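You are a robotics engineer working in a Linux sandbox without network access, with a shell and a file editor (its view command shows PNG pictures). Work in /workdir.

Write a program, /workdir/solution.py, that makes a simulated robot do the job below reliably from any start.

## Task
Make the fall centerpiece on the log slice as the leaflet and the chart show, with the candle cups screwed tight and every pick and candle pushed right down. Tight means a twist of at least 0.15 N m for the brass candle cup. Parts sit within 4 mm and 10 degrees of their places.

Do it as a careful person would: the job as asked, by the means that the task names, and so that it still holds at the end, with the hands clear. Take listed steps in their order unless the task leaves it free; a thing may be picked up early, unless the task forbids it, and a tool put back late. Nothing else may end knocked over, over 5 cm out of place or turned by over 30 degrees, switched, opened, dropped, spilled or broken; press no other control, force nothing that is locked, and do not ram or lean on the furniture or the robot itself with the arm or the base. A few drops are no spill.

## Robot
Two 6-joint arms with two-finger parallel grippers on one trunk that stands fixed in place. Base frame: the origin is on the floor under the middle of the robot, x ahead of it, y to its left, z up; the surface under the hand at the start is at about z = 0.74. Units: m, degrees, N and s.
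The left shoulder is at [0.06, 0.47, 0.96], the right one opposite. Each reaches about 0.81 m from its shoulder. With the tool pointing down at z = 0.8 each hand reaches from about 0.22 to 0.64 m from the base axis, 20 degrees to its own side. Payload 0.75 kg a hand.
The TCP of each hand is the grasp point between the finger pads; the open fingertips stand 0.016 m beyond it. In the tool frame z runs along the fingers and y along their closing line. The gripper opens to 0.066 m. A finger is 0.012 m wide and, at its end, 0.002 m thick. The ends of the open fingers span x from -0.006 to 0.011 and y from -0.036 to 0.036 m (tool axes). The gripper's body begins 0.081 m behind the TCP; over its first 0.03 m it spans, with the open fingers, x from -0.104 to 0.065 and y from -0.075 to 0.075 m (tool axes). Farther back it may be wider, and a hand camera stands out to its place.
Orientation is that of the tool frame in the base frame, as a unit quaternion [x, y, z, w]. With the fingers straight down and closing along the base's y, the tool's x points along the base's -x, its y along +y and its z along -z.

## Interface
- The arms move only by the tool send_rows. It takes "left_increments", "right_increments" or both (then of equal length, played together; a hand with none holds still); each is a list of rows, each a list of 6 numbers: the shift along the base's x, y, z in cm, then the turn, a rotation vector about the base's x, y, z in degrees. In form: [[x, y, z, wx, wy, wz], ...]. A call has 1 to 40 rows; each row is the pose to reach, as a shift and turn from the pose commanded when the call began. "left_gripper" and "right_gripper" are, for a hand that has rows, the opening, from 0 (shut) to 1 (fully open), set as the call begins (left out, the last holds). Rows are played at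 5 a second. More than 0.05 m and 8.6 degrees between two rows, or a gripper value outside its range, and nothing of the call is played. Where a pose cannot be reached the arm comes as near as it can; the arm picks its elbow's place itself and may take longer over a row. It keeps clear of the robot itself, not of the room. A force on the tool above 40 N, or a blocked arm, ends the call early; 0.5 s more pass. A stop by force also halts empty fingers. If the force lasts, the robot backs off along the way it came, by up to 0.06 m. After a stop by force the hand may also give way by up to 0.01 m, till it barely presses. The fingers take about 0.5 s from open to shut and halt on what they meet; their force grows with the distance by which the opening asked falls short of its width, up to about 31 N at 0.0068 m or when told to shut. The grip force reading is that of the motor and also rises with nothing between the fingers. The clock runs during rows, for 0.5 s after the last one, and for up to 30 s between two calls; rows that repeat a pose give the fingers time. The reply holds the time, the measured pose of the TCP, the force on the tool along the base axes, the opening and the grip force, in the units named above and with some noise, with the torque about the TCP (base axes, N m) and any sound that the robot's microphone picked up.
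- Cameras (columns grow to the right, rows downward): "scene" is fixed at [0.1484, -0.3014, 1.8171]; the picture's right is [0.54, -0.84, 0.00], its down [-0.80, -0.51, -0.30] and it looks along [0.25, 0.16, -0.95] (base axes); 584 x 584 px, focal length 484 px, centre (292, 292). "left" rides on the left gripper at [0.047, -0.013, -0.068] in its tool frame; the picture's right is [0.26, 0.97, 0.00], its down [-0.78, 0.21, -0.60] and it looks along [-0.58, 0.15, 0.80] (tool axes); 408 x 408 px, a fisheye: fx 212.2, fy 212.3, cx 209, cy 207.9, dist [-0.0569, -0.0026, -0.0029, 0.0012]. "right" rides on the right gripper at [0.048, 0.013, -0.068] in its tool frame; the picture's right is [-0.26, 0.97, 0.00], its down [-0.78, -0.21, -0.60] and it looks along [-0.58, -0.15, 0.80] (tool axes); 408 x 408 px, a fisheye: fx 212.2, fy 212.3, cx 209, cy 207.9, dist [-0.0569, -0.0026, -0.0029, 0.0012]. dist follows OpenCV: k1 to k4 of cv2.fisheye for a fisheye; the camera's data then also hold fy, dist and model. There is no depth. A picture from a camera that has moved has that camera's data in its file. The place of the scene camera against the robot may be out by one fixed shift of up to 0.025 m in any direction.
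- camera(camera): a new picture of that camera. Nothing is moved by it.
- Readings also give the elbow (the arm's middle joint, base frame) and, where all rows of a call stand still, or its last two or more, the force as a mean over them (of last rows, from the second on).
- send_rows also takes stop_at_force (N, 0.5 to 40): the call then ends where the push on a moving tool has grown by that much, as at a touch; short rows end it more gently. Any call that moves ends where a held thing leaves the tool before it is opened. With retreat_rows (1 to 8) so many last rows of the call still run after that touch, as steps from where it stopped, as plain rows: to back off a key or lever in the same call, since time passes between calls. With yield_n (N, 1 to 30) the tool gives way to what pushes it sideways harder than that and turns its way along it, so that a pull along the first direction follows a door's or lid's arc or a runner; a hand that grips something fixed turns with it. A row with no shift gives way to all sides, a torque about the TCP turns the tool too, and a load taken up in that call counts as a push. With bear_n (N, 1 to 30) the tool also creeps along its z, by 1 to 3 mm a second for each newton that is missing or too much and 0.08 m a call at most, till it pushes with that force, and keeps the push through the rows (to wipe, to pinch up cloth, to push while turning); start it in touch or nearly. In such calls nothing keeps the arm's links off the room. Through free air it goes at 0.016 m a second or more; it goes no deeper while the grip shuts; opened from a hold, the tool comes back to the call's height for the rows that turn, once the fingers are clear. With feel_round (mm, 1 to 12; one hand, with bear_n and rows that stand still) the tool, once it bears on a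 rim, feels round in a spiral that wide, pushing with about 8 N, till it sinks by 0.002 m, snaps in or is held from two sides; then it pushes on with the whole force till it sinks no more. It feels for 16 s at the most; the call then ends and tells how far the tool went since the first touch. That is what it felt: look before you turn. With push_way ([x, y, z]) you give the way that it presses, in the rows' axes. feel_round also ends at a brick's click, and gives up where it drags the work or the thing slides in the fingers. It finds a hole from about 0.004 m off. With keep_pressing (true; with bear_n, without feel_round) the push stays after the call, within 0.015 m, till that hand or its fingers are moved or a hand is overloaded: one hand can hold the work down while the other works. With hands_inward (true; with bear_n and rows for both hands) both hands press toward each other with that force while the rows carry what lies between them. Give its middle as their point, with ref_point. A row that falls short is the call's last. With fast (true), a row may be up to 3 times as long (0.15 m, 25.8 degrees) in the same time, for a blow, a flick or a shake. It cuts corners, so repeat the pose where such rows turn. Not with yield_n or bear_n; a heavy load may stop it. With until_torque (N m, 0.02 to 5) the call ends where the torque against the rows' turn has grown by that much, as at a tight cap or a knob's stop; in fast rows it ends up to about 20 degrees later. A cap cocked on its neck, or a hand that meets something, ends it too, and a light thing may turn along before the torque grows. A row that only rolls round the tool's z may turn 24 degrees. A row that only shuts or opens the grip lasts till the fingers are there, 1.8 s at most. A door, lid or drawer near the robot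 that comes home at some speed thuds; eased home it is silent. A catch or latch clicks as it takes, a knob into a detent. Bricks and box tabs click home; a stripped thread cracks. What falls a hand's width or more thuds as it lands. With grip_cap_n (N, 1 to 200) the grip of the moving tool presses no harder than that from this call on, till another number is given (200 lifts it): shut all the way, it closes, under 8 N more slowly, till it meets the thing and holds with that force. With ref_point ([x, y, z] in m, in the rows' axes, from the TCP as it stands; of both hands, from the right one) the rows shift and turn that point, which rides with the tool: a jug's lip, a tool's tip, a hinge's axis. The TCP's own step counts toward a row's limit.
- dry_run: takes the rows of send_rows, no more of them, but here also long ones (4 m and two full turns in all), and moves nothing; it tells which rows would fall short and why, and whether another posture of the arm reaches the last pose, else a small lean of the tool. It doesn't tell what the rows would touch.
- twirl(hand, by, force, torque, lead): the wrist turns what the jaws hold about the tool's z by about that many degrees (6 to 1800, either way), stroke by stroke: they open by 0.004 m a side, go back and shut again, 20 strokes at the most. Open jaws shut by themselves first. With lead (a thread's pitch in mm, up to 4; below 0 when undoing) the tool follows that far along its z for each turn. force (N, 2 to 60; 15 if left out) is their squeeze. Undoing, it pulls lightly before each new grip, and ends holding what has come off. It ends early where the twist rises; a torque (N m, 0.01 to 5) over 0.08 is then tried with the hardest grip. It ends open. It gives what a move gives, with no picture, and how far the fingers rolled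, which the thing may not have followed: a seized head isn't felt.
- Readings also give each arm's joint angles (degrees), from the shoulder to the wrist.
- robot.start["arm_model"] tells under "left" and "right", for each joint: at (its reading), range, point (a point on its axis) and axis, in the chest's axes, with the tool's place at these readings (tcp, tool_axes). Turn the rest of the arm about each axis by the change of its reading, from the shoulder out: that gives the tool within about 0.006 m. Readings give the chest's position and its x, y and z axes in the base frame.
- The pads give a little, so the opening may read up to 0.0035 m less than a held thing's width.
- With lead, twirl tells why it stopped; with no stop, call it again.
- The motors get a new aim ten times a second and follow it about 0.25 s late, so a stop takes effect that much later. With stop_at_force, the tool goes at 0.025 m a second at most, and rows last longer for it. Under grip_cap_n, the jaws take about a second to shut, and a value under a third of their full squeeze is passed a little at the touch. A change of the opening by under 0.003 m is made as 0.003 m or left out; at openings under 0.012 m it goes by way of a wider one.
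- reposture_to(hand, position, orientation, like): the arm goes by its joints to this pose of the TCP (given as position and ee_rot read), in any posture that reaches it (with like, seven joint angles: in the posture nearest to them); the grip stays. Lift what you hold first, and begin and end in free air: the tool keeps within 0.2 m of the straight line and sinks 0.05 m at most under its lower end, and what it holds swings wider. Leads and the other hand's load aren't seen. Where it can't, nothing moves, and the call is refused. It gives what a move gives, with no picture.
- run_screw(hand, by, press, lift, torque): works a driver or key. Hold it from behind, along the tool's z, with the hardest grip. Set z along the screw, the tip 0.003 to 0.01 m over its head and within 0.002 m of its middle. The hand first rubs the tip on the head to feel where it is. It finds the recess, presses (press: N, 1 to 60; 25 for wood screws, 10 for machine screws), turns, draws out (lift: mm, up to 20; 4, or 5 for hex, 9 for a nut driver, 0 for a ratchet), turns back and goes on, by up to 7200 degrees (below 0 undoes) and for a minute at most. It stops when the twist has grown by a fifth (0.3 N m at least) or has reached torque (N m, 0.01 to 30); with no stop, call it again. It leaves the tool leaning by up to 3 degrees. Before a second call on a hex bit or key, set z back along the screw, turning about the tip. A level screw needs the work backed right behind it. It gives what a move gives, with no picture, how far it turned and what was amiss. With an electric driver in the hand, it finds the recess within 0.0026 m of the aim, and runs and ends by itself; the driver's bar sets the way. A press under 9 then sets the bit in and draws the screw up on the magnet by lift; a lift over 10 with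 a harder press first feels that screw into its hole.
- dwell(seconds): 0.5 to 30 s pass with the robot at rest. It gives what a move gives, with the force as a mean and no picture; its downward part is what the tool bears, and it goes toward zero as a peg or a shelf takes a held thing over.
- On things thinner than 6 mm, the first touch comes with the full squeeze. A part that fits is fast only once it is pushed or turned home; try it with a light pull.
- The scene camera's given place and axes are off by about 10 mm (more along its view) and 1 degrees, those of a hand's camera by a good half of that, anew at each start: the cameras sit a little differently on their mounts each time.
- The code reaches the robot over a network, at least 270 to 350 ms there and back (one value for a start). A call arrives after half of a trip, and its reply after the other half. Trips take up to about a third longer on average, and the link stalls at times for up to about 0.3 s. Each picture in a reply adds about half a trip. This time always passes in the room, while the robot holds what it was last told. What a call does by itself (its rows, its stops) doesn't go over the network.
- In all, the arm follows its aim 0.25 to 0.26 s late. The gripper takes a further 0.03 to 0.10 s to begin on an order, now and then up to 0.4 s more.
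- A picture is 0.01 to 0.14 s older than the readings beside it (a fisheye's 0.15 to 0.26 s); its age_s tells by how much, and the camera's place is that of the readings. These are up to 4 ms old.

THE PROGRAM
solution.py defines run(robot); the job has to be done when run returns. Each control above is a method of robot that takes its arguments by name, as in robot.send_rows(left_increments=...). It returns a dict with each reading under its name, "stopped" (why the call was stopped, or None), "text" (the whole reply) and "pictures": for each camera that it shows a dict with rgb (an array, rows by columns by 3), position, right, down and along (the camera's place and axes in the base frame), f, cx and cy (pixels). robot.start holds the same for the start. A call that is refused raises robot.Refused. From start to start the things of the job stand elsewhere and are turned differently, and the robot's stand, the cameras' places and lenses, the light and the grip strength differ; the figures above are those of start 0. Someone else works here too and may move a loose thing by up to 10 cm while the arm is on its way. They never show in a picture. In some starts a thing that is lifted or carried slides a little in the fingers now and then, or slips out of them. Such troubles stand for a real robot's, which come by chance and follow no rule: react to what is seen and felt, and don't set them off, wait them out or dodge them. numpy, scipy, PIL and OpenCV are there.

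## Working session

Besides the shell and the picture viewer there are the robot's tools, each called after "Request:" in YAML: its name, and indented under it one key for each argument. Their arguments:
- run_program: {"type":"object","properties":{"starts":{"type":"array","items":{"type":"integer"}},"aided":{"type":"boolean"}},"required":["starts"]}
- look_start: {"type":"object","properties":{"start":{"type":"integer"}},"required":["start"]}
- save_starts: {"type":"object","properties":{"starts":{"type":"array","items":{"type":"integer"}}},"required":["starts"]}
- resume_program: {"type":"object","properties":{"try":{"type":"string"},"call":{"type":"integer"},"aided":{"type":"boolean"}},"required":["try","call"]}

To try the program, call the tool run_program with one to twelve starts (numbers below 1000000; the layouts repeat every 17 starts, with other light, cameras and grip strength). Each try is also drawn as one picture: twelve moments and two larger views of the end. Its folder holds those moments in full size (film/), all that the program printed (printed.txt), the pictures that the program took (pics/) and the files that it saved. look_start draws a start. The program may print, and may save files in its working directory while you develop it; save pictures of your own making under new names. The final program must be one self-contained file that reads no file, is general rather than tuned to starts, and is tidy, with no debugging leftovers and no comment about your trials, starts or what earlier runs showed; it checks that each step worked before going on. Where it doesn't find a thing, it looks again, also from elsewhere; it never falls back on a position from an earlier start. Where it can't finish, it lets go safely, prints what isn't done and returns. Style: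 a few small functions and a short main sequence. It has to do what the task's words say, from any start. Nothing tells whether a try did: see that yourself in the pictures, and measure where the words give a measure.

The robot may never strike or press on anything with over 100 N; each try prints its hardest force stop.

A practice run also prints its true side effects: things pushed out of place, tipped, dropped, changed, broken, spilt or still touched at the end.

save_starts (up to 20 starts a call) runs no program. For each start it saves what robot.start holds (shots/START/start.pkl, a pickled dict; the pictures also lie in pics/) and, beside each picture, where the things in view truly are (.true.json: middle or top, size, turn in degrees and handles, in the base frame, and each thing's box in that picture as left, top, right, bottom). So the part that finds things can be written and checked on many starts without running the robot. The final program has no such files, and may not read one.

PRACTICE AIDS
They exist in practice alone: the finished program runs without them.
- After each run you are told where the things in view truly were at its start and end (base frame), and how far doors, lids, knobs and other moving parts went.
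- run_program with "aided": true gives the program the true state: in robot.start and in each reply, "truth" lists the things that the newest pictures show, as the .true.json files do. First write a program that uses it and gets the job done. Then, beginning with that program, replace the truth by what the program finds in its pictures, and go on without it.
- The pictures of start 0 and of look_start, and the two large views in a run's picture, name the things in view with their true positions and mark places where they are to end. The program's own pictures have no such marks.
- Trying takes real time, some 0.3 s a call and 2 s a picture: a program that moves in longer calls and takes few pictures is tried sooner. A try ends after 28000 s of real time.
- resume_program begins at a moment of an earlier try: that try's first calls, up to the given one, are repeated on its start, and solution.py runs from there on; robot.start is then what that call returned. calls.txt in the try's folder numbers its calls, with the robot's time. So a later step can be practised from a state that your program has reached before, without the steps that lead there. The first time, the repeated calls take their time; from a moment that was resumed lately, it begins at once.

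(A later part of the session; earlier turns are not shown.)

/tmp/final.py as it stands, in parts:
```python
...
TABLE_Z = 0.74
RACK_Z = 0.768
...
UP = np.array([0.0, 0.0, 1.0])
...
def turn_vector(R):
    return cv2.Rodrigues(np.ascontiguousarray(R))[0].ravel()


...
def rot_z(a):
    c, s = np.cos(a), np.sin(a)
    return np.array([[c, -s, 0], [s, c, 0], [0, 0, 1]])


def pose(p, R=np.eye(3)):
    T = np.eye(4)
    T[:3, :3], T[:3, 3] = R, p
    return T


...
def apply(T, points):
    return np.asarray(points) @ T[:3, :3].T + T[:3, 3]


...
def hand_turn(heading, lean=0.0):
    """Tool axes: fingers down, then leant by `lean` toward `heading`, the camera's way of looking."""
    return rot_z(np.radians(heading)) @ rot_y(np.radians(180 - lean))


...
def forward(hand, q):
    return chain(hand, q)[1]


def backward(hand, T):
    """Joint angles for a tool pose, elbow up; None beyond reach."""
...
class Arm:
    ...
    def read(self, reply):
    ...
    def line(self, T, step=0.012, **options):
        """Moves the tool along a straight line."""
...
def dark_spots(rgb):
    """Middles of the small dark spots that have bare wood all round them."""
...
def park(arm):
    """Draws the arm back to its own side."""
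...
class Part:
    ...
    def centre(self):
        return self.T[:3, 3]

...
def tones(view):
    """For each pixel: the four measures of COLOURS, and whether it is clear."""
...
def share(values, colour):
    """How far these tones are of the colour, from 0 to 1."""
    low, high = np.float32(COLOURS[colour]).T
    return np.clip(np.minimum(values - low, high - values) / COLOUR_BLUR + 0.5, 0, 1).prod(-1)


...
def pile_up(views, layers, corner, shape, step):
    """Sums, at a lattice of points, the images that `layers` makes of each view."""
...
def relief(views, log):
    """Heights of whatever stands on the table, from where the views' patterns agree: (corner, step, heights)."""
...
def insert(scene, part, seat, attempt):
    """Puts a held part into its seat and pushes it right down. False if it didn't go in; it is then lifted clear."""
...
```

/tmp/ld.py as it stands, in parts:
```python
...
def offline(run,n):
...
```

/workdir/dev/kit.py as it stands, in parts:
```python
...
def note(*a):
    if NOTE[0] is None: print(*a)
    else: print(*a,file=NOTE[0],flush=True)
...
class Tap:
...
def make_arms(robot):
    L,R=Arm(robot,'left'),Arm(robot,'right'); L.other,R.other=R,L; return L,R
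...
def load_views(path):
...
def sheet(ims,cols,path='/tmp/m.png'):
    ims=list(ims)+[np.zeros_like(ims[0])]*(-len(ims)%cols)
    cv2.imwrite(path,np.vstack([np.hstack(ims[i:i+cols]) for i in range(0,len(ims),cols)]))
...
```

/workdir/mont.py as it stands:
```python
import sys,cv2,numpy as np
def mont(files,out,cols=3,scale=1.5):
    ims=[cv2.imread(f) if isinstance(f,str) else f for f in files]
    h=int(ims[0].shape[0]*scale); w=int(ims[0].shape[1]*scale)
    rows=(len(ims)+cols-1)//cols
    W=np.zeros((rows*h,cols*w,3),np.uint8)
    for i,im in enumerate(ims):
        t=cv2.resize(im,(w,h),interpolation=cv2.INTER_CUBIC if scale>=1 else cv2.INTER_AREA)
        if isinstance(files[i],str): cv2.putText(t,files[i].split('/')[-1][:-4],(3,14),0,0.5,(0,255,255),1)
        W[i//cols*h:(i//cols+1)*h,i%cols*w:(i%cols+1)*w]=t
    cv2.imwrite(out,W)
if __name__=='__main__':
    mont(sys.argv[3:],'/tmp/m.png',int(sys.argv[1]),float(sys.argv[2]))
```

```bash
cd /workdir; cat dev/hd.py; cp -r src /tmp/src_033; for r in 113 103 110; do python3 cnotes.py 033_start$r | grep -E "seen|MET" | cut -c1-220; done
```

```text
import sys; sys.path.insert(0,'/workdir/dev')
from ed import sub
A,B,C,D,V,F,G,H,I,J,K=['/workdir/src/'+n for n in 'a_geometry.py b_arm.py c_log.py d_parts.py e_vision.py f_survey.py g_plan.py h_handle.py i_regrip.py j_insert.py k_main.py'.split()]
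def between(p,a,b,new):
    s=open(p).read(); i=s.index(a); j=len(s) if b is None else s.index(b,i); open(p,'w').write(s[:i]+new+s[j:])
185 pumpkin R c10 STOP877 MET !!189 met something beside pumpkin #945
193 pumpkin R c16 STOP951 MET !!197 met something beside pumpkin #1019
201 pumpkin R c11 STOP1025 MET !!205 met something beside pumpkin #1093
209 pumpkin R c17 STOP1099 MET !!213 met something beside pumpkin #1167
217 pumpkin R c17 STOP1173 MET !!221 met something beside pumpkin #1241
407 pine cone L c0 w41 H95(0,1,-1|0) !!416  pine cone is not to be seen #2137
420 pine cone L c41 t72/3 w46 H95(0,1,-1|68) k46/0 REGRIP H97(-2,-1,3|0) !!437  pine cone is not to be seen #2289
441 pine cone L c45 w49 H96(4,0,4|67) k53/0 REGRIP H96(3,2,3|2) !!458  pine cone is not to be seen #2440
462 pine cone L c12 w41 H93(2,0,0|94) k153/0 REGRIP H97(-2,1,2|2) !!479  pine cone is not to be seen #2592
483 pine cone L c12 t66/1 STOP2597 MET !!487 t something beside pine cone #2665
491 pine cone L c25 t69/1 STOP2670 MET !!495 t something beside pine cone #2738
499 pine cone L c29 STOP2743 MET !!503 t something beside pine cone
119 sign L c6 t64/4 w5 H82(4,0,-3|24) !!128 e for sign is not to be seen #754 !!133 a sign is not to be seen #820 !!137 a sign is not to be seen #886 !!141 a sign is not to be seen #952 !!145 a sign is not to be seen #10
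47 cup R c1 w27 H98(3,0,1|0) !!56 candle cup is not to be seen #452
```

```bash
cd /workdir; cat > /tmp/picn.py <<'E'
import sys,pickle,glob,os
# picture file for the last camera call of a hand before call N
run=sys.argv[1]; s,lg=pickle.load(open('runs/%s/log.pkl'%run,'rb'))
fs=sorted([f for f in glob.glob('runs/%s/pics/*.png'%run) if not os.path.basename(f).startswith('000')],key=lambda f:int(os.path.basename(f).split('_')[0]))
cams=[i+1 for i,c in enumerate(lg) if c[0]=='camera']
if len(fs)!=len(cams): print(len(fs),len(cams),file=sys.stderr)
for a in sys.argv[2:]:
    n,back=(a.split(':')+['0'])[:2]
    k=max(i for i,c in enumerate(cams) if c<=int(n))-int(back); print(fs[k],end=' ')
E
python3 mont.py 3 1.2 $(python3 /tmp/picn.py 033_start113 2137:32 2289:32 945:32 1019:32) $(python3 /tmp/picn.py 033_start103 754:32)  $(python3 /tmp/picn.py 033_start110 452:32); sed -n 183,190p runs/033_start113/notes.txt | cut -c1-330
```

```text
  there: likeness 0.94 change [-0.3 -2.   1.2]
  DONE pumpkin [466.  -1. 792.] 
SNAP 870 t=2016 cpu=59
plan pumpkin right  [10.7  inf]
  there: likeness 0.95 change [-0.3  0.2  0. ]
   [877 stopped: stopped in row 6 (right hand): the force on the tool changed by as much as was asked; the commanded pose now lies on the row's line, as far along as the tool got]
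  met p [ 319.4 -461.1  782.3] tilt 35.6 F [-1.3 -1.   2.8] Tq [0.03, -0.17, 0.0] w 0.0597 0.0 stopped in row 6 (right hand): the force on the tool changed by as much as was asked; the commanded pose now lies on the row's line, as far along as the tool got
TROUBLE the fingers met something beside the pumpkin
```

View /tmp/m.png

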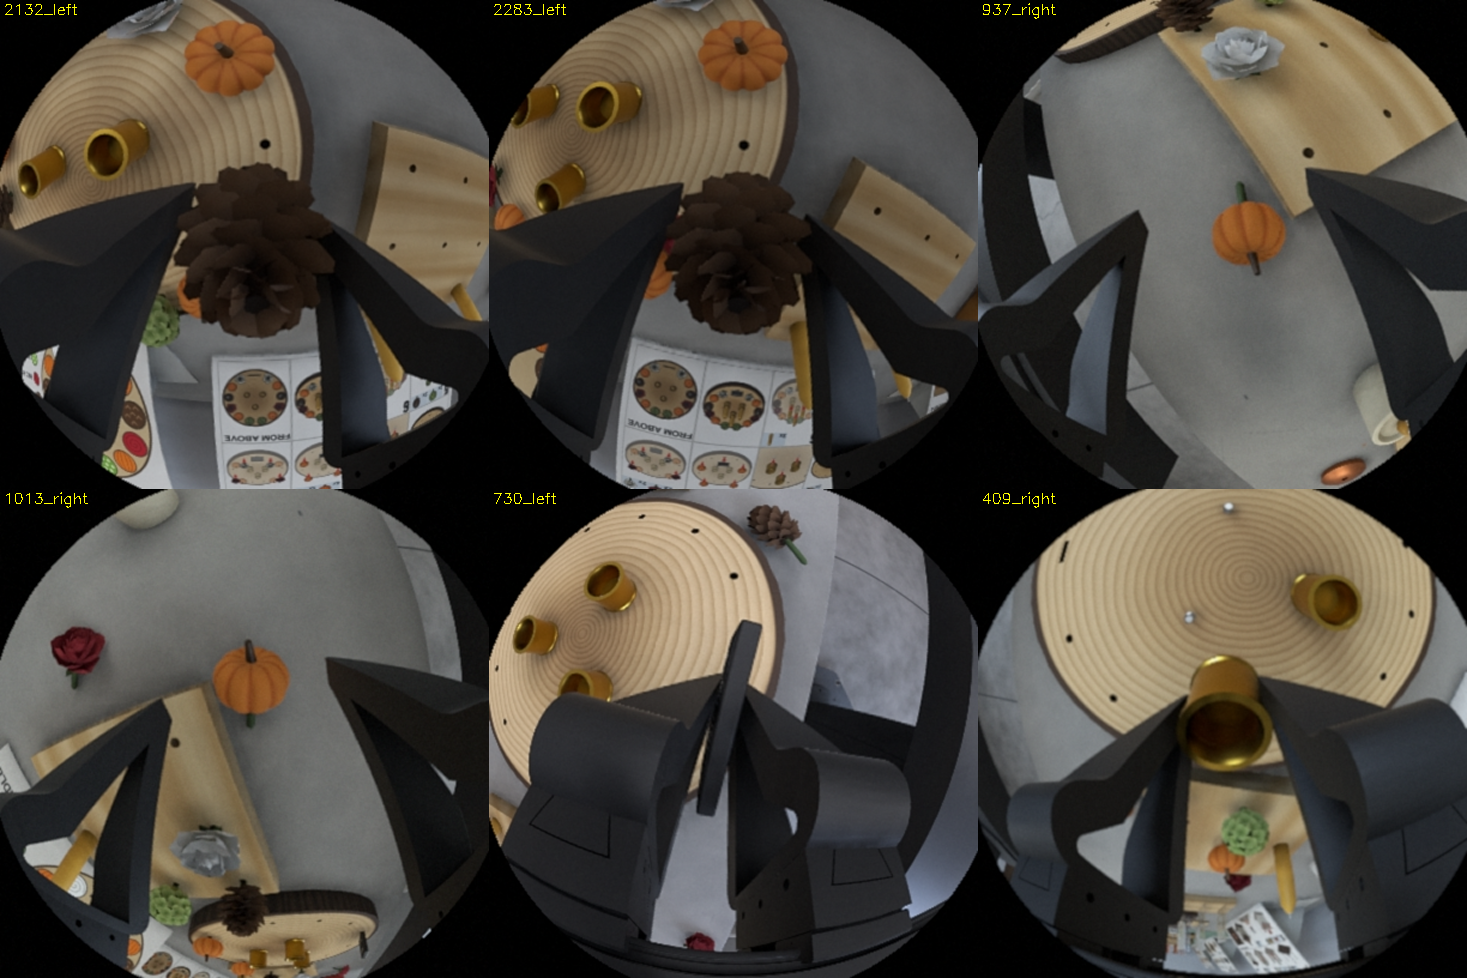

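```bash
cd /workdir; cat > /tmp/d1.py <<'E'
exec(open('/workdir/dev/kit.py').read())
import sys
for f in sys.argv[1:]:
    rgb=cv2.imread(f)[...,::-1]
    print(f,dark_spots(rgb).round(1).tolist())
E
python3 /tmp/d1.py $(python3 /tmp/picn.py 033_start113 2137:32 2289:32 2440:32 2592:32); sed -n 405,419p runs/033_start113/notes.txt | cut -c1-200; grep -n "^  holes\|^  log" runs/033_start113/notes.txt | sed -n 1,40p | tr '\n' ' '
```

```text
runs/033_start113/pics/2132_left.png [[220.7, 119.9], [344.0, 140.0], [388.0, 149.9], [327.0, 205.1], [370.5, 204.0], [398.9, 203.1], [379.6, 242.8], [140.9, 269.9], [211.4, 312.7], [205.8, 329.2], [218.7, 328.8], [212.6, 339.1], [225.0, 387.3], [203.7, 387.8]]
runs/033_start113/pics/2283_left.png [[212.2, 120.8], [323.8, 175.6], [365.3, 197.9], [390.1, 213.4], [254.4, 273.8], [140.6, 320.5], [153.3, 323.9], [206.5, 327.8], [145.3, 332.2], [210.8, 339.1], [203.7, 344.9], [127.7, 378.0], [148.6, 383.3], [255.4, 388.4], [235.3, 389.9]]
runs/033_start113/pics/2434_left.png [[326.5, 176.3], [366.9, 198.1], [391.4, 213.7], [258.5, 273.3], [151.8, 307.1], [144.6, 322.3], [157.3, 325.2], [210.7, 329.6], [149.3, 333.8], [202.9, 339.2], [214.9, 340.3], [207.8, 346.9], [130.8, 379.7], [151.9, 385.1], [198.4, 388.5], [259.0, 390.1], [238.8, 391.7]]
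runs/033_start113/pics/2588_left.png [[206.4, 120.9], [316.4, 170.4], [357.5, 190.2], [382.4, 204.4], [150.5, 305.5], [140.7, 320.4], [153.4, 322.9], [206.2, 323.7], [146.1, 331.6], [210.9, 334.4], [204.5, 340.9], [132.1, 378.6], [258.2, 381.2], [153.2, 382.5], [198.8, 383.2], [238.7, 383.9]]
  there: likeness 0.81 change [-1.2  1.8  1. ]
  DONE pine cone [ 370. -200.  801.] 
SNAP 2019 t=4615 cpu=230
plan pine cone left  [26.  0.]
  there: likeness 0.95 change [0.4 1.1 0.2]
  at part p [448.2 151.3 799. ] tilt 0.7 F [-0.2 -0.5  1.6] Tq [0.06, 0.02, 0.03] w 0.0599 0.0 
  gripped p [447.7 151.7 798.2] tilt 0.9 F [-0.2  0.4  4.6] Tq [0.04, 0.04, 0.04] w 0.0408 21.1 
  lifted p [446.2 152.1 833. ] tilt 1.7 F [ 0.4  0.1 -2.2] Tq [-0.06, -0.05, 0.03] w 0.0408 21.2 
  pre [-0.4 -0.1  2.1] [-0.011  0.004  1.   ]
   slack -0.4 mm
  hold: likeness 0.95 centre [ 0.4  0.7 -0.8] tip [ 0.6 -0.1 48.2] axis [ 0.004 -0.017  1.   ]
  cost 0.1 least 0.0
TROUBLE the place for the pine cone is not to be seen
  log 3 [  39.5301 -234.887 ]
survey pum*:98(466,-151,792)t0 can*:85(410,-76,795)t0 can*:84(351,-117,795)t0 can*:83(347,-45,795)t0 sig*:67(250,-88,795)t0 pum*:95(456,3,792)t0 hyd*:97(488,-100,799)t0 pum*:95(301,17,792)t0 pum*:95(3
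3:  log 11 [-0.1363  0.018 ] 15:  holes [ 0  3  6  7 12] [ 0.2 -0.5 -0.9] 46:  holes [0 5 6 7] [ -2.   -1.  -11.5] 87:  holes [0 6 7 8] [-1.1 -0.6 -0.7] 134:  holes [ 0  1 10 11] [-1.9 -1.2 13.7] 151:  holes [ 3  4  5  6 12] [ 0.1 -0.  -1.8] 160:  log 9 [0.3815 0.0909] 180:  holes [ 1 10 11] [ 0.5 -0.1  0.3] 191:  log 9 [-0.0813 -0.1664] 199:  log 9 [-0.1447  0.2181] 207:  log 9 [ 0.4485 -0.8977] 215:  log 9 [ 0.0892 -0.2483] 223:  log 8 [-0.2673  0.2057] 243:  holes [1 2] [ 0.1  0.  -2.1] 258:  holes [1 8 9] [-0.3 -0.3  3.2] 281:  holes [ 3  4 12] [ 0.1  0.3 -1.8] 304:  holes [ 6  9 10] [-0.1 -0.1  1.9] 319:  holes [ 1  3  6 12] [ 0.3  0.5 -2.2] 334:  holes [7 9] [-0.8 -0.5  1.9] 349:  holes [ 3  6 12] [ 0.2 -0.1 -2.2] 364:  holes [ 3  6 12] [ 4.3 -0.7 -5.3] 367:  log 4 [ 23.3865 152.3301] 387:  holes [ 3 12] [-4.   0.9  6. ] 402:  holes [3 6] [-6.1  0.7 50.3] 418:  log 3 [  39.5301 -234.887 ] 439:  log 3 [595.9363 431.1638] 460:  log 3 [ 108.6222 -166.0977] 481:  log 3 [244.5555 184.399 ] 489:  log 3 [477.6332 120.601 ] 497:  log 3 [ 109.8295 -163.6266] 
```

```bash
cd /workdir; sed -n 355,404p runs/033_start113/notes.txt | grep -v "slack\|^survey\|pre \|lifted\|at part" | cut -c1-250; python3 - <<'E'
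import pickle
s,lg=pickle.load(open('/workdir/runs/033_start113/log.pkl','rb'))
print([i+1 for i,c in enumerate(lg) if c[0]=='camera' and 1750<i<2025])
E
```

```text
plan hydrangea left  [inf 5.5]
  there: likeness 0.96 change [-0.  -0.1  0. ]
  gripped p [445.1 224.6 797.5] tilt 27.4 F [-0.3  0.6  2.9] Tq [-0.05, -0.05, -0.04] w 0.0338 7.5 
  hold: likeness 0.87 centre [-0.1 -0.2 -0.1] tip [19.9 -0.3 42.4] axis [ 0.425 -0.003  0.905]
  cost 3.7 least 2.7
  holes [ 3  6 12] [ 4.3 -0.7 -5.3]
OUT OF REACH left hand out of reach, approached as far as the arm can: row 1 (row 1: the arm is stretched; short by 0.017 m and 1.0 degrees)
TROUBLE the way is out of reach
  log 4 [ 23.3865 152.3301]
SNAP 1867 t=4247 cpu=219
plan hydrangea left  [ inf 17.  26.9 89.6]
  there: likeness 0.94 change [ 0.2 -0.7  0.1]
  gripped p [229.  266.4 763.4] tilt 14.5 F [-0.4  1.   3.1] Tq [-0.02, -0.07, 0.02] w 0.0321 9.5 
  hold: likeness 0.87 centre [ 1.2 -0.6  2.7] tip [-44.3   0.4  -9. ] axis [-0.968  0.02  -0.25 ]
  cost inf least 3.5
  regrip 0.011364256675001627 0.0747174849152195
  taker off [-0.4 -1.   1. ] p [ 355.2  -16.5 1024. ] tilt 57.5 F [ 2.3  1.9 -0.3] Tq [-0.02, 0.02, -0.02] w 0.0175 0.0 
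  taker shut p [ 354.6  -16.5 1024.8] tilt 57.8 F [ 2.2  1.8 -0.2] Tq [-0.04, -0.07, 0.07] w 0.0016 21.0 
  taker off [3.  0.4 0.6] p [334.5   0.7 994.8] tilt 56.5 F [ 2.1 -2.1 -0.3] Tq [0.04, 0.02, -0.06] w 0.0618 0.1 
  taker shut p [334.   -0.3 998. ] tilt 57.1 F [ 1.2 -1.7  1.8] Tq [-0.07, -0.16, 0.04] w 0.0286 12.4 
  hold: likeness 0.92 centre [-11.5  -2.    9.2] tip [12.5  0.5 49.5] axis [0.511 0.053 0.858]
  cost 3.5 least 3.5
  holes [ 3 12] [-4.   0.9  6. ]
  poke [  0.2  -0.4 -11.9] p [487.1 -37.8 809.1] tilt 30.7 F [0.5 0.3 2.2] Tq [0.11, 0.07, -0.02] w 0.0211 11.6 
  pushed [  1.1  -0.9 -16.6] p [487.9 -38.3 804.3] tilt 30.8 F [-3.3  3.7  9.8] Tq [-0.01, 0.06, -0.03] w 0.0257 14.1 
  there: likeness 0.79 change [ 0.3 -3.   3.6]
  DONE hydrangea [492. -51. 799.] 
SNAP 1962 t=4482 cpu=226
plan pine cone right  [ 0. inf]
  there: likeness 0.92 change [-1.6 -0.4  0.4]
  gripped p [ 373.7 -293.3  800.8] tilt 0.5 F [ 1.3 -0.1  4.9] Tq [-0.06, 0.05, -0.05] w 0.0413 20.7 
  hold: likeness 0.97 centre [ 2.7 -0.5  1.4] tip [ 4.9  1.3 50.3] axis [0.044 0.037 0.998]
  cost 0.4 least 0.0
  holes [3 6] [-6.1  0.7 50.3]
  poke [  0.1  -0.1 -13.2] p [ 367.8 -199.4  809.3] tilt 3.4 F [-0.2 -0.9  0.8] Tq [-0.03, 0.0, 0.02] w 0.0413 21.0 
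  pushed [  0.8   0.1 -18. ] p [ 368.3 -199.4  804.5] tilt 3.3 F [-0.9 -1.  10.3] Tq [-0.15, 0.09, -0.04] w 0.0413 20.5 
[1765, 1767, 1769, 1771, 1773, 1775, 1780, 1804, 1806, 1808, 1810, 1812, 1814, 1816, 1818, 1820, 1822, 1824, 1826, 1828, 1830, 1832, 1834, 1837, 1839, 1841, 1843, 1845, 1847, 1849, 1851, 1853, 1855, 1857, 1859, 1861, 1863, 1865, 1867, 1870, 1884, 1886, 1888, 1890, 1892, 1894, 1918, 1920, 1922, 1924, 1926, 1928, 1932, 1962, 1967, 1979, 1981, 1983, 1985, 1987, 1989, 1994, 2019, 2024]
```

```bash
cd /workdir; F=$(python3 /tmp/picn.py 033_start113 1780 1932 1994); cat > /tmp/d2.py <<'E'
exec(open('/workdir/dev/kit.py').read())
import sys
ims=[]
for f in sys.argv[1:]:
    b=cv2.imread(f); im=cv2.resize(b,None,fx=1.25,fy=1.25)
    for p in dark_spots(b[...,::-1]): cv2.circle(im,(int(p[0]*1.25),int(p[1]*1.25)),9,(255,0,255),1)
    ims.append(im)
sheet(ims,3)
E
python3 /tmp/d2.py $F
```

```text
(no output)
```

View /tmp/m.png

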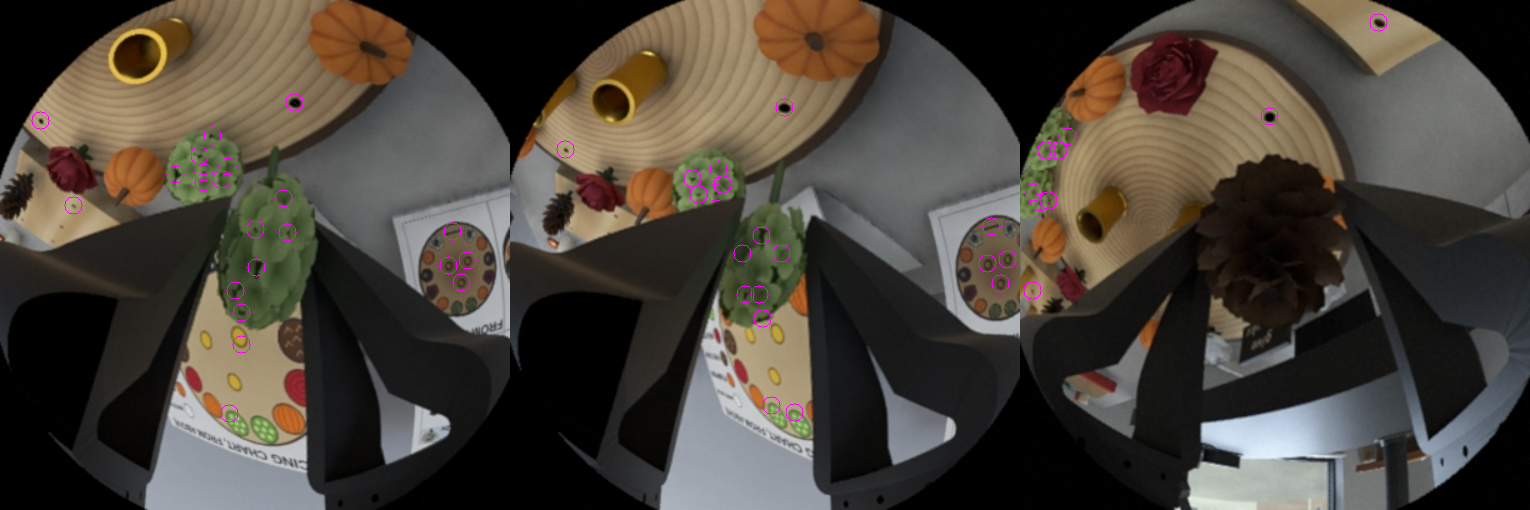

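```bash
cd /workdir; cat /tmp/ld.py; cat > /tmp/w1.py <<'E'
exec(open('/tmp/ld.py').read())
import sys
ims=[]
for run in sys.argv[1:]:
    n=sorted(glob.glob('/workdir/runs/%s/views*.pkl'%run))[0][-8:-4]
    sc,arms=offline(run,int(n)); views=load_views('/workdir/runs/%s/views%s.pkl'%(run,n))
    corner,step,h=relief(views,sc.log)
    def layers(view):
        v,c=tones(view); return np.dstack([share(v,'wood')*c,c])
    t=pile_up(views,layers,np.r_[corner[:2],RACK_Z],(120,300,1),[step]*3)[:,:,0]
    w=t[...,0]/(t[...,1]+0.3)
    top=TABLE_Z+step*(sc.room<0).sum(2)
    g=lambda x:cv2.applyColorMap(((x-TABLE_Z)/0.06*255).clip(0,255).astype(np.uint8),cv2.COLORMAP_JET)
    a=g(top); b=cv2.cvtColor((w*255).astype(np.uint8),cv2.COLOR_GRAY2BGR); b[w>0.8]=(0,200,255)
    for im in (a,b):
        for p in sc.parts:
            i,j=np.rint((p.centre[:2]-corner[:2])/step).astype(int); cv2.circle(im,(int(j),int(i)),4,(255,255,255) if p.tilt>10 else (0,0,0),1)
    ims+=[cv2.resize(x[::-1,::-1],None,fx=2.5,fy=2.5,interpolation=cv2.INTER_NEAREST) for x in (a,b)]
sheet(ims,2)
E
python3 /tmp/w1.py 033_start113 033_start108 033_start106
```

```text
import sys,glob,types; sys.path.insert(0,'/workdir/dev')
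from kit import *
import kit
def offline(run,n):
    d=pickle.load(open('runs/%s/snap%04d.pkl'%(run,n),'rb')); K={k.name:k for k in KINDS}
    sc=Scene(d['log']); sc.bad_grasps=d['bad']; sc.corner,sc.step,room,sc.back=d['room']; sc.room=room.astype(np.float32)
    for nm,T,l,s in d['parts']:
        p=Part(K[nm],T,l); p.seat=None if s is None else sc.seats[s] if isinstance(s,int) else Seat(K[nm],*s); sc.parts.append(p)
    arms=[]
    for h,(m,w,aim) in zip(('right','left'),d['arms']):
        a=Arm.__new__(Arm); a.hand,a.model,a.white,a.aim=h,m,w,aim; arms.append(a)
    arms[0].other,arms[1].other=arms[1],arms[0]
    return sc,arms
```

View /tmp/m.png

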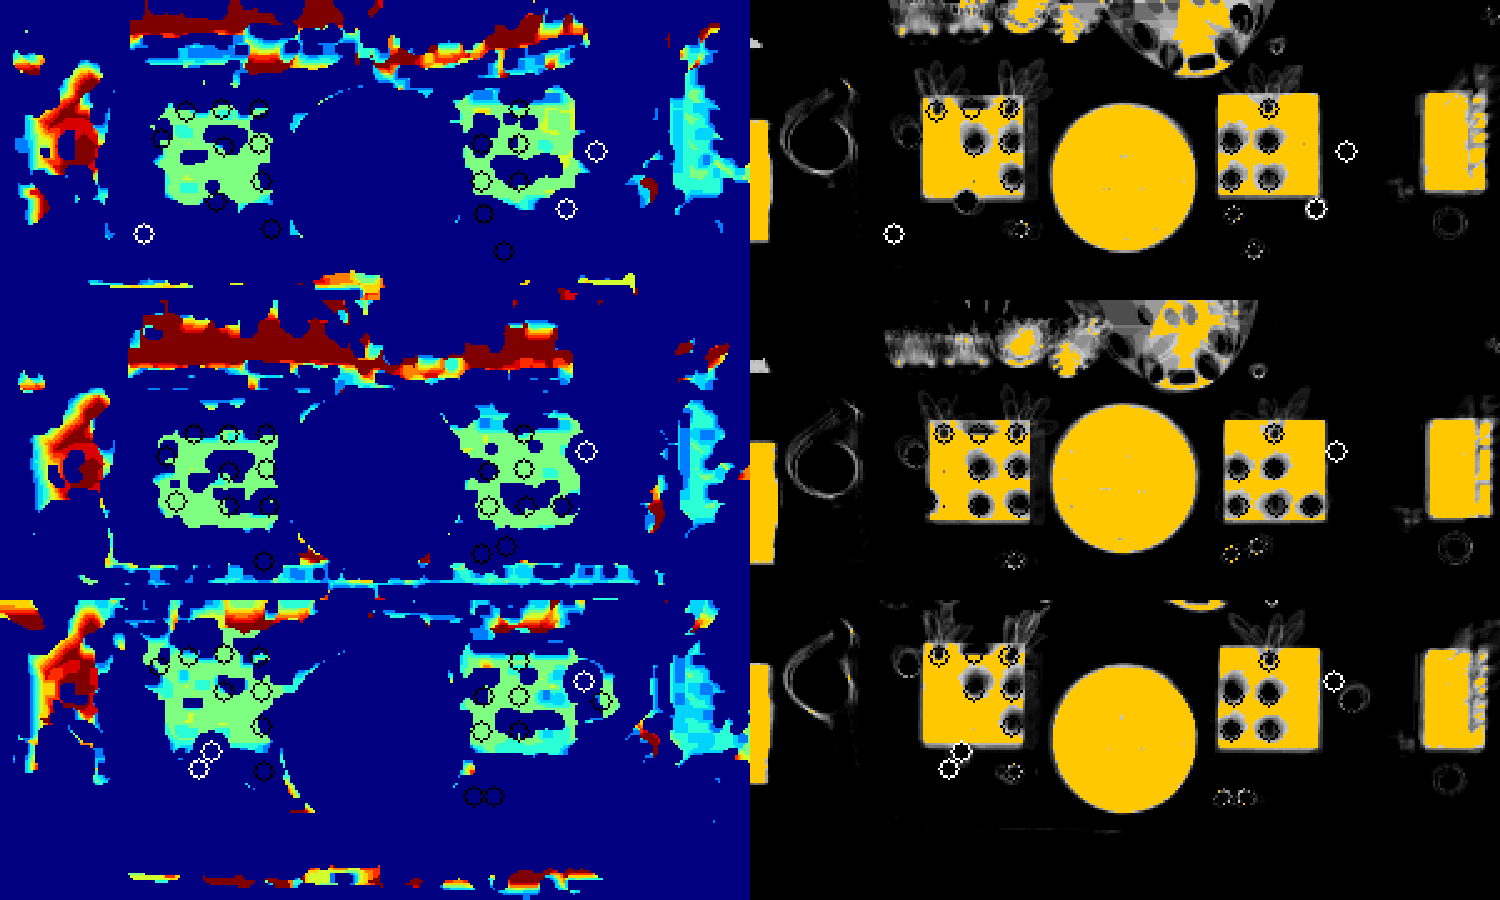

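```bash
cd /workdir; for r in 104 107; do grep -n "^OUT OF\|^plan\|stopped:" runs/033_start$r/notes.txt | grep -B1 "OUT OF" | cut -c1-330 | head -8; done; grep "^survey" runs/033_start104/notes.txt | head -1 | cut -c1-900; grep -A3 "^calib" runs/033_start104/notes.txt | tr '\n' ' ' | grep -o "\[[^[]*0.772[^]]*\] [-0-9.]*"; grep -n "OUT OF" runs/033_start106/notes.txt | cut -c1-300
```

```text
6:plan candle cup right  [43.2  inf 55.2 55.2 55.2]
7:OUT OF REACH right hand out of reach, approached as far as the arm can: row 4 (row 4: the arm would meet the robot's body; short by 0.012 m and 0.0 degrees)
12:plan candle cup right  [43.1  inf 55.1 55.1 55.1]
13:OUT OF REACH right hand out of reach, approached as far as the arm can: row 4 (row 4: the arm would meet the robot's body; short by 0.009 m and 0.0 degrees)
18:plan candle cup right  [43.5  inf 55.5 55.5 55.5]
19:OUT OF REACH right hand out of reach, approached as far as the arm can: row 4 (row 4: the arm would meet the robot's body; short by 0.013 m and 0.0 degrees)
24:plan candle cup right  [45.8  inf 57.8 57.8 57.8]
25:OUT OF REACH right hand out of reach, approached as far as the arm can: row 4 (row 4: the arm would meet the robot's body; short by 0.012 m and 0.0 degrees)
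211:plan red rose left  [ inf 66.2 78.2 78.2 84.2]
212:OUT OF REACH left hand out of reach, approached as far as the arm can: row 3 (row 3: the arm would meet the robot's body; short by 0.006 m and 0.0 degrees)
217:plan red rose left  [ inf 61.8 73.8 73.8 79.9]
218:OUT OF REACH left hand out of reach, approached as far as the arm can: row 4 (row 4: the arm would meet the robot's body; short by 0.005 m and 0.0 degrees)
223:plan red rose left  [ inf 61.5 73.5 73.5 79.5]
224:OUT OF REACH left hand out of reach, approached as far as the arm can: row 3 (row 3: the arm would meet the robot's body; short by 0.011 m and 0.0 degrees)
229:plan red rose left  [ inf 62.  74.  74.  80.1]
230:OUT OF REACH left hand out of reach, approached as far as the arm can: row 4 (row 4: the arm would meet the robot's body; short by 0.005 m and 0.0 degrees)
survey pum:98(327,170,788)t0 pum:98(400,-420,785)t0 hyd:97(399,-348,794)t0 hyd:97(398,170,795)t0 pum:93(246,-517,755)t71 pum:92(416,318,779)t0 can:91(471,-420,825)t0 can:91(469,242,829)t0 red:90(220,238,756)t76 can:89(469,99,829)t0 pin:88(400,96,797)t0 pin:87(327,-346,796)t0 red:84(407,-582,754)t67 can:82(204,-453,763)t0 whi:82(327,-422,793)t0 can:79(256,95,763)t0 whi:74(329,94,794)t0 can:70(191,-360,763)t0 sig:63(473,170,789)t0
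[ 0.3412 -0.1137  0.772 ] 6.5819868400048405
423:OUT OF REACH right hand out of reach, approached as far as the arm can: row 1 (row 1: the arm can't take that pose from this posture; short by 0.0 m and 3.0 degrees)
```

View /workdir/runs/033_start104/film.png

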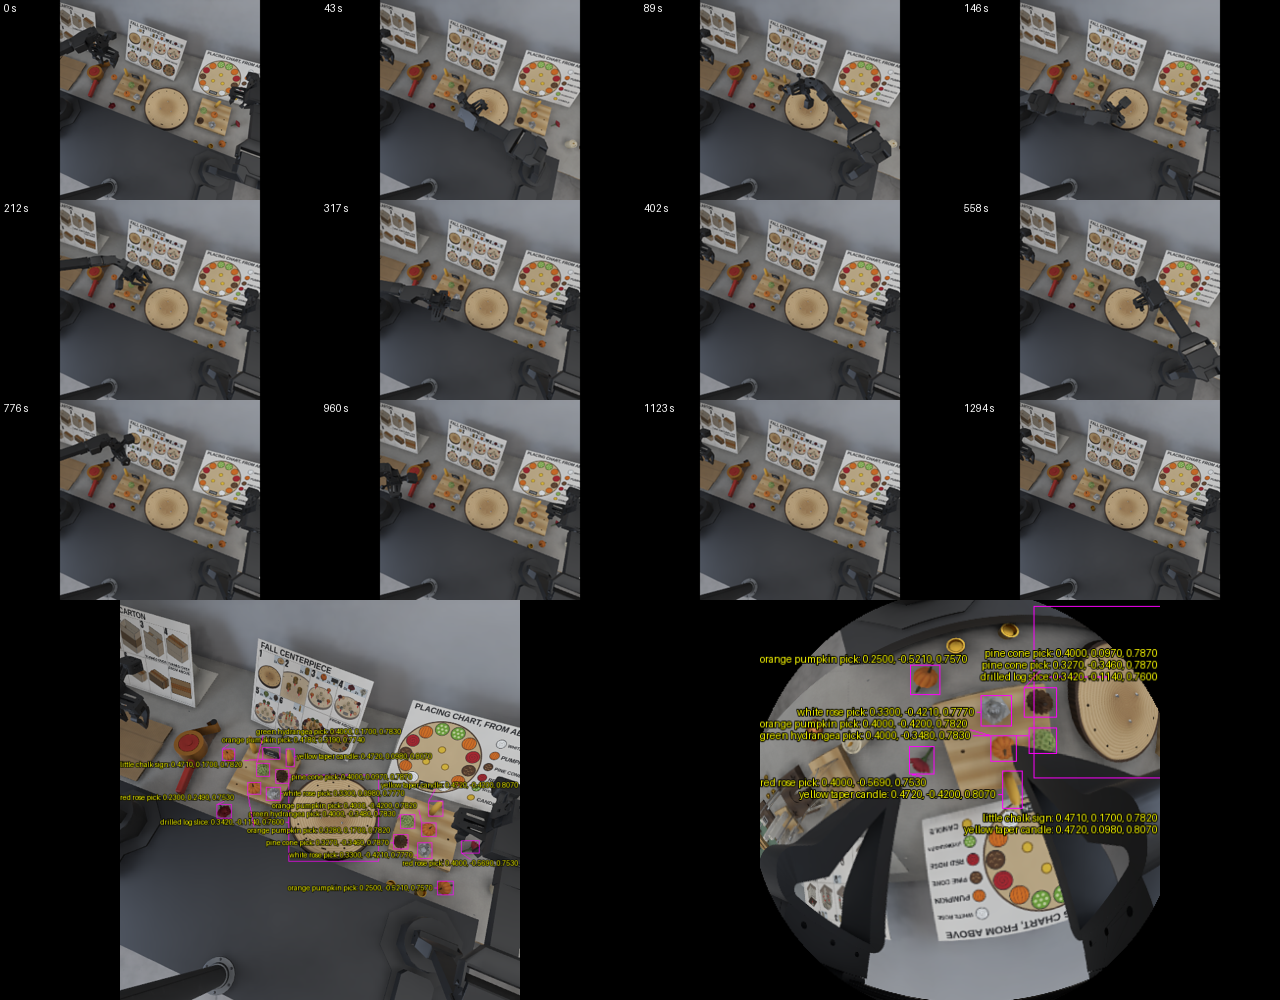

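```bash
cd /workdir; cp solution.py /tmp/solution_033.py; cat > solution.py <<'E'
import sys; sys.path.insert(0,'/workdir/dev')
from kit import *
import re
def run(robot):
    robot=Tap(robot); L,R=make_arms(robot); park(L); park(R)
    rng=np.random.default_rng(0); out=[]; t0=time.time()
    while len(out)<1300 and time.time()-t0<1200:
        p=np.r_[rng.uniform(0.15,0.27),rng.uniform(-0.65,-0.1),0.74]
        Rm=hand_turn(rng.uniform(0,360),rng.uniform(0,60))@rot_z(rng.uniform(-np.pi,np.pi))
        if Rm[0,2]>0.3: continue
        Ts=[pose(p+UP*z,Rm) for z in np.arange(0.2,-0.001,-0.01)]
        qs=[backward('right',T) for T in Ts]
        if any(q is None for q in qs): continue
        qs=np.array(qs)
        if np.abs(np.diff(qs,axis=0)).max()>0.25 or np.abs(qs[:,3]).max()>2.5 or np.abs(qs[:,5]).max()>2.95 or qs[:,4].max()>2.3: continue
        path=[forward('right',q) for q in np.linspace(R.aim,qs[0],15)[1:-1]]+Ts
        s=forward('right',R.aim)
        rows=[np.r_[100*(T[:3,3]-s[:3,3]),np.degrees(turn_vector(T[:3,:3]@s[:3,:3].T))].tolist() for T in path]
        try: r=robot._r.dry_run(right_increments=rows)
        except robot.Refused as e: note('ref',e); continue
        out.append((Ts[-1],qs,r['text']))
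        if len(out)%50==0: pickle.dump(out,open('dry.pkl','wb'))
    pickle.dump(out,open('dry.pkl','wb')); print(len(out),time.time()-t0)
E
```

```text
(no output)
```

Request:
run_program:
  starts: [104]

```text
start 104: the program ran to its end; ended at 517 s after 1302 calls; force stops 0; side effects: none; picture: runs/034_start104/film.png
truly, at the start (base frame, m): drilled log slice middle [0.342, -0.114, 0.76], turned -84.0 degrees; green hydrangea pick middle [0.4, -0.348, 0.783], turned -90.0 degrees; orange pumpkin pick middle [0.4, -0.42, 0.782], turned -43.0 degrees; red rose pick middle [0.4, -0.569, 0.753], turned 159.0 degrees; pine cone pick middle [0.327, -0.346, 0.787], turned 51.0 degrees; orange pumpkin pick middle [0.25, -0.521, 0.757], turned -108.0 degrees; white rose pick middle [0.33, -0.421, 0.777], turned 145.0 degrees; white rose pick middle [0.33, 0.098, 0.777], turned -168.0 degrees; orange pumpkin pick middle [0.418, 0.319, 0.774], turned -148.0 degrees; pine cone pick middle [0.4, 0.097, 0.787], turned -74.0 degrees; red rose pick middle [0.23, 0.249, 0.753], turned 91.0 degrees; orange pumpkin pick middle [0.328, 0.17, 0.782], turned 20.0 degrees; green hydrangea pick middle [0.4, 0.17, 0.783], turned 67.0 degrees; little chalk sign middle [0.471, 0.17, 0.782], turned -90.0 degrees; yellow taper candle middle [0.472, -0.42, 0.807], turned -90.0 degrees; yellow taper candle middle [0.472, 0.098, 0.807], turned -90.0 degrees
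truly, at the end (base frame, m): drilled log slice middle [0.342, -0.114, 0.76], turned -84.0 degrees; green hydrangea pick middle [0.4, -0.348, 0.783], turned -90.0 degrees; orange pumpkin pick middle [0.4, -0.42, 0.782], turned -43.0 degrees; red rose pick middle [0.4, -0.569, 0.753], turned 159.0 degrees; pine cone pick middle [0.327, -0.346, 0.787], turned 51.0 degrees; orange pumpkin pick middle [0.25, -0.521, 0.757], turned -108.0 degrees; white rose pick middle [0.33, -0.421, 0.777], turned 145.0 degrees; white rose pick middle [0.33, 0.098, 0.777], turned -168.0 degrees; orange pumpkin pick middle [0.418, 0.319, 0.774], turned -148.0 degrees; pine cone pick middle [0.4, 0.097, 0.787], turned -74.0 degrees; red rose pick middle [0.23, 0.249, 0.753], turned 91.0 degrees; orange pumpkin pick middle [0.328, 0.17, 0.782], turned 20.0 degrees; green hydrangea pick middle [0.4, 0.17, 0.783], turned 67.0 degrees; little chalk sign middle [0.471, 0.17, 0.782], turned -90.0 degrees; yellow taper candle middle [0.472, -0.42, 0.807], turned -90.0 degrees; yellow taper candle middle [0.472, 0.098, 0.807], turned -90.0 degrees
1300 382.03552055358887
```

```bash
cd /workdir; python3 - <<'E'
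import pickle,re,collections
d=pickle.load(open('runs/034_start104/dry.pkl','rb'))
for x in d[:6]: print(x[2][:420].replace('\n',' | '));print()
c=collections.Counter(w for x in d for w in set(re.findall(r'row \d+: ([^;]*);',x[2])))
print(c)
E
```

```text
right hand would fall short: row 24, 25, 26, 27, 28, 29, 30, 31, 32, 33, 34 (row 24: the arm would meet the robot's body; short by 0.004 m and 0.0 degrees; no clear posture reaches the last pose from here; it does with the tool turned by [4.0, 30.0, 0.0] degrees about the base axes)

every row is in reach

every row is in reach

right hand would fall short: row 27, 28, 29, 30, 31, 32, 33, 34 (row 27: the arm would meet the robot's body; short by 0.01 m and 0.0 degrees; no clear posture reaches the last pose from here; it does with the tool turned by [4.0, 14.0, -4.0] degrees about the base axes)

every row is in reach

right hand would fall short: row 33, 34 (row 33: the arm would meet the robot's body; short by 0.008 m and 0.0 degrees; no clear posture reaches the last pose from here; it does with the tool turned by [-13.0, 8.0, -1.0] degrees about the base axes)

Counter({"the arm would meet the robot's body": 803, 'joint 6 at its end (1 is at the shoulder)': 90, 'joint 5 at its end (1 is at the shoulder)': 2})
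```

```bash
cd /workdir; cat > /tmp/g1.py <<'E'
exec(open('/workdir/dev/kit.py').read())
import re
d=pickle.load(open('runs/034_start104/dry.pkl','rb'))
rows=[]
for T,qs,t in d:
    if 'joint' in t: continue
    bad=np.zeros(35,bool)
    if 'fall short' in t: bad[[int(x) for x in re.findall(r'\d+',t[t.index('row'):t.index('(')])]]=True
    first=np.flatnonzero(bad)
    k=first[0]-14 if len(first) else 21   # index in Ts of the first bad
    rows.append((T,qs,k,bad[14:]))
pickle.dump(rows,open('/tmp/dry.pkl','wb'))
import matplotlib; matplotlib.use('Agg'); import matplotlib.pyplot as plt
f,ax=plt.subplots(2,3,figsize=(16,9))
for j,back in enumerate((0.0,0.09)):
    P=np.array([apply(forward('right',qs[min(max(k,0),20)]),[0,0,-back]) for T,qs,k,b in rows]); K=np.array([r[2] for r in rows])
    m=(K>0)&(K<21)
    ax[j,0].scatter(P[K==21,0],P[K==21,2],s=4,c='g'); ax[j,0].scatter(P[K<=0,0],P[K<=0,2],s=4,c='k'); s=ax[j,0].scatter(P[m,0],P[m,2],s=8,c=P[m,1],cmap='plasma'); plt.colorbar(s)
    s=ax[j,1].scatter(P[m,1],P[m,0],s=12,c=P[m,2],cmap='jet'); plt.colorbar(s); ax[j,1].scatter(P[K<=0,1],P[K<=0,0],s=4,c='k')
    q=np.degrees([qs[min(max(k,0),20)] for T,qs,k,b in rows])
    s=ax[j,2].scatter(q[:,2] if j else q[:,1],q[:,4],s=8,c=np.clip(K,0,21),cmap='jet')
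plt.tight_layout(); plt.savefig('/tmp/m.png',dpi=90)
print(len(rows),(K==21).sum(),(K<=0).sum())
E
python3 /tmp/g1.py
```

```text
Traceback (most recent call last):
  File "/tmp/g1.py", line 13, in <module>
    import matplotlib; matplotlib.use('Agg'); import matplotlib.pyplot as plt
    ^^^^^^^^^^^^^^^^^
ModuleNotFoundError: No module named 'matplotlib'
```

View /tmp/m.png

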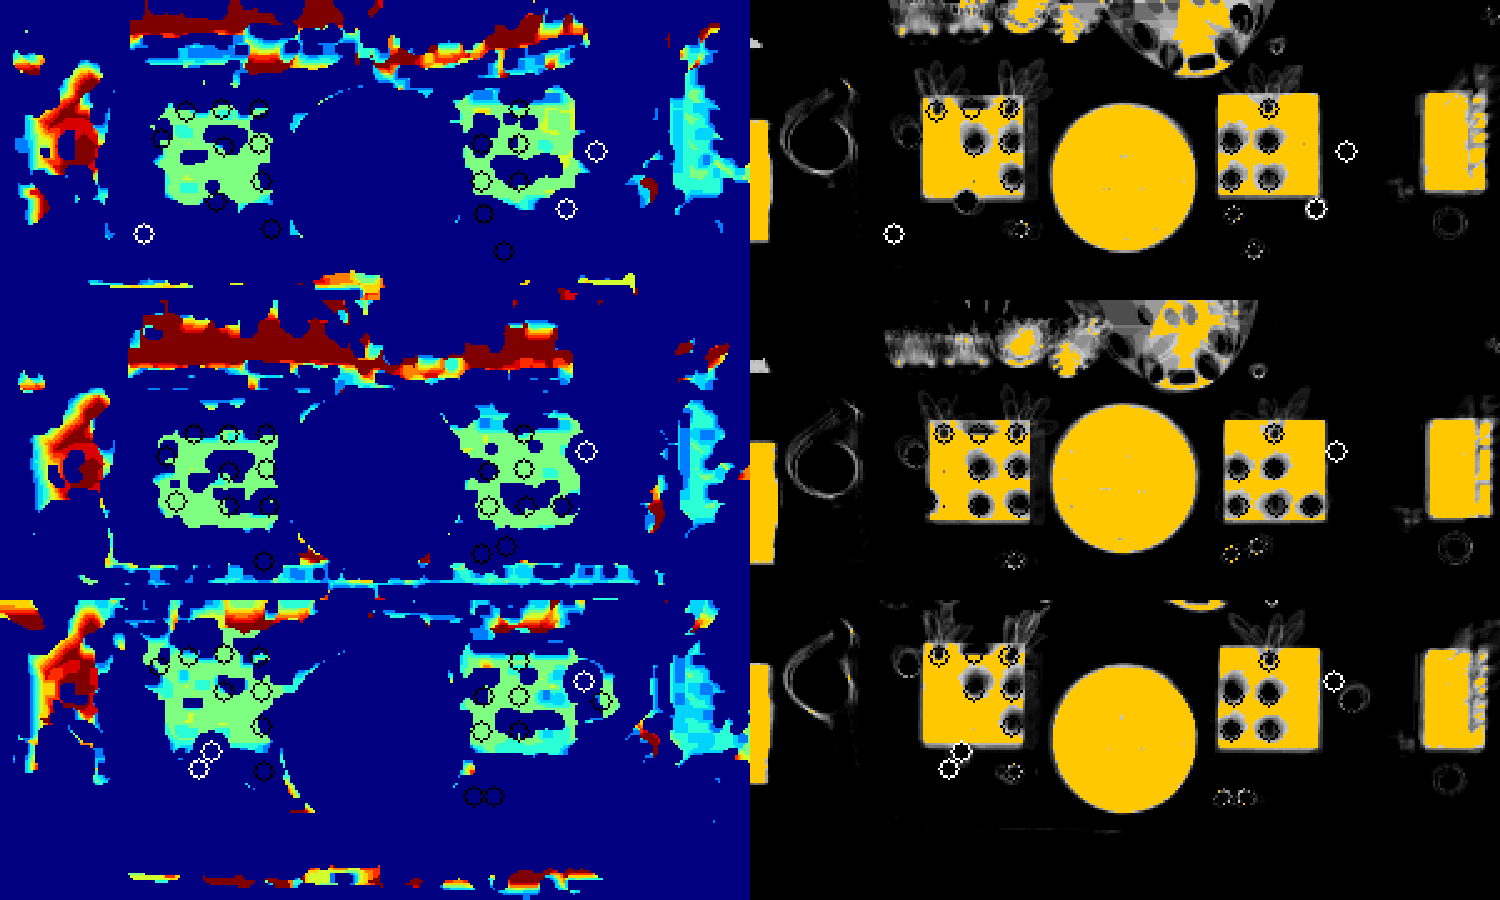

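```bash
cd /workdir; cat > /tmp/sc.py <<'E'
def scat(x,y,c=None,n=(480,400),xr=None,yr=None,title=''):
    x,y=np.asarray(x,float),np.asarray(y,float); im=np.full((n[1],n[0],3),255,np.uint8)
    xr=xr or (x.min(),x.max()); yr=yr or (y.min(),y.max())
    c=np.zeros(len(x)) if c is None else np.asarray(c,float)
    col=cv2.applyColorMap(((c-c.min())/(np.ptp(c)+1e-9)*255).astype(np.uint8)[:,None],cv2.COLORMAP_JET)[:,0]
    f=lambda a,b:(int(45+(a-xr[0])/(xr[1]-xr[0])*(n[0]-55)),int(n[1]-25-(b-yr[0])/(yr[1]-yr[0])*(n[1]-45)))
    for s in np.linspace(0,1,6):
        a,b=xr[0]+s*(xr[1]-xr[0]),yr[0]+s*(yr[1]-yr[0])
        cv2.line(im,f(a,yr[0]),f(a,yr[1]),(220,)*3); cv2.line(im,f(xr[0],b),f(xr[1],b),(220,)*3)
        cv2.putText(im,'%.3g'%a,(f(a,yr[0])[0]-18,n[1]-8),0,0.35,0); cv2.putText(im,'%.3g'%b,(2,f(a,b)[1]),0,0.35,0)
    for a,b,k in zip(x,y,col): cv2.circle(im,f(a,b),2,tuple(int(v) for v in k),-1)
    cv2.putText(im,title+' c=%.3g..%.3g'%(c.min(),c.max()),(50,12),0,0.4,0); return im
E
sed -i '/^import matplotlib/,$d' /tmp/g1.py; cat >> /tmp/g1.py <<'E'
exec(open('/tmp/sc.py').read()); ims=[]
K=np.array([r[2] for r in rows]); m=(K>0)&(K<21)
for back in (0,0.09):
    P=np.array([apply(forward('right',qs[min(max(k,0),20)]),[0,0,-back]) for T,qs,k,b in rows])
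    ims+=[scat(P[m,0],P[m,2],P[m,1],title='first bad x,z'),scat(P[:,1],P[:,0],np.clip(K,0,21),title='y,x,k'),scat(P[m,1],P[m,0],P[m,2],title='y,x,z')]
sheet(ims,3); print(len(rows),(K==21).sum(),(K<=0).sum())
E
python3 /tmp/g1.py
```

```text
1208 405 9
```

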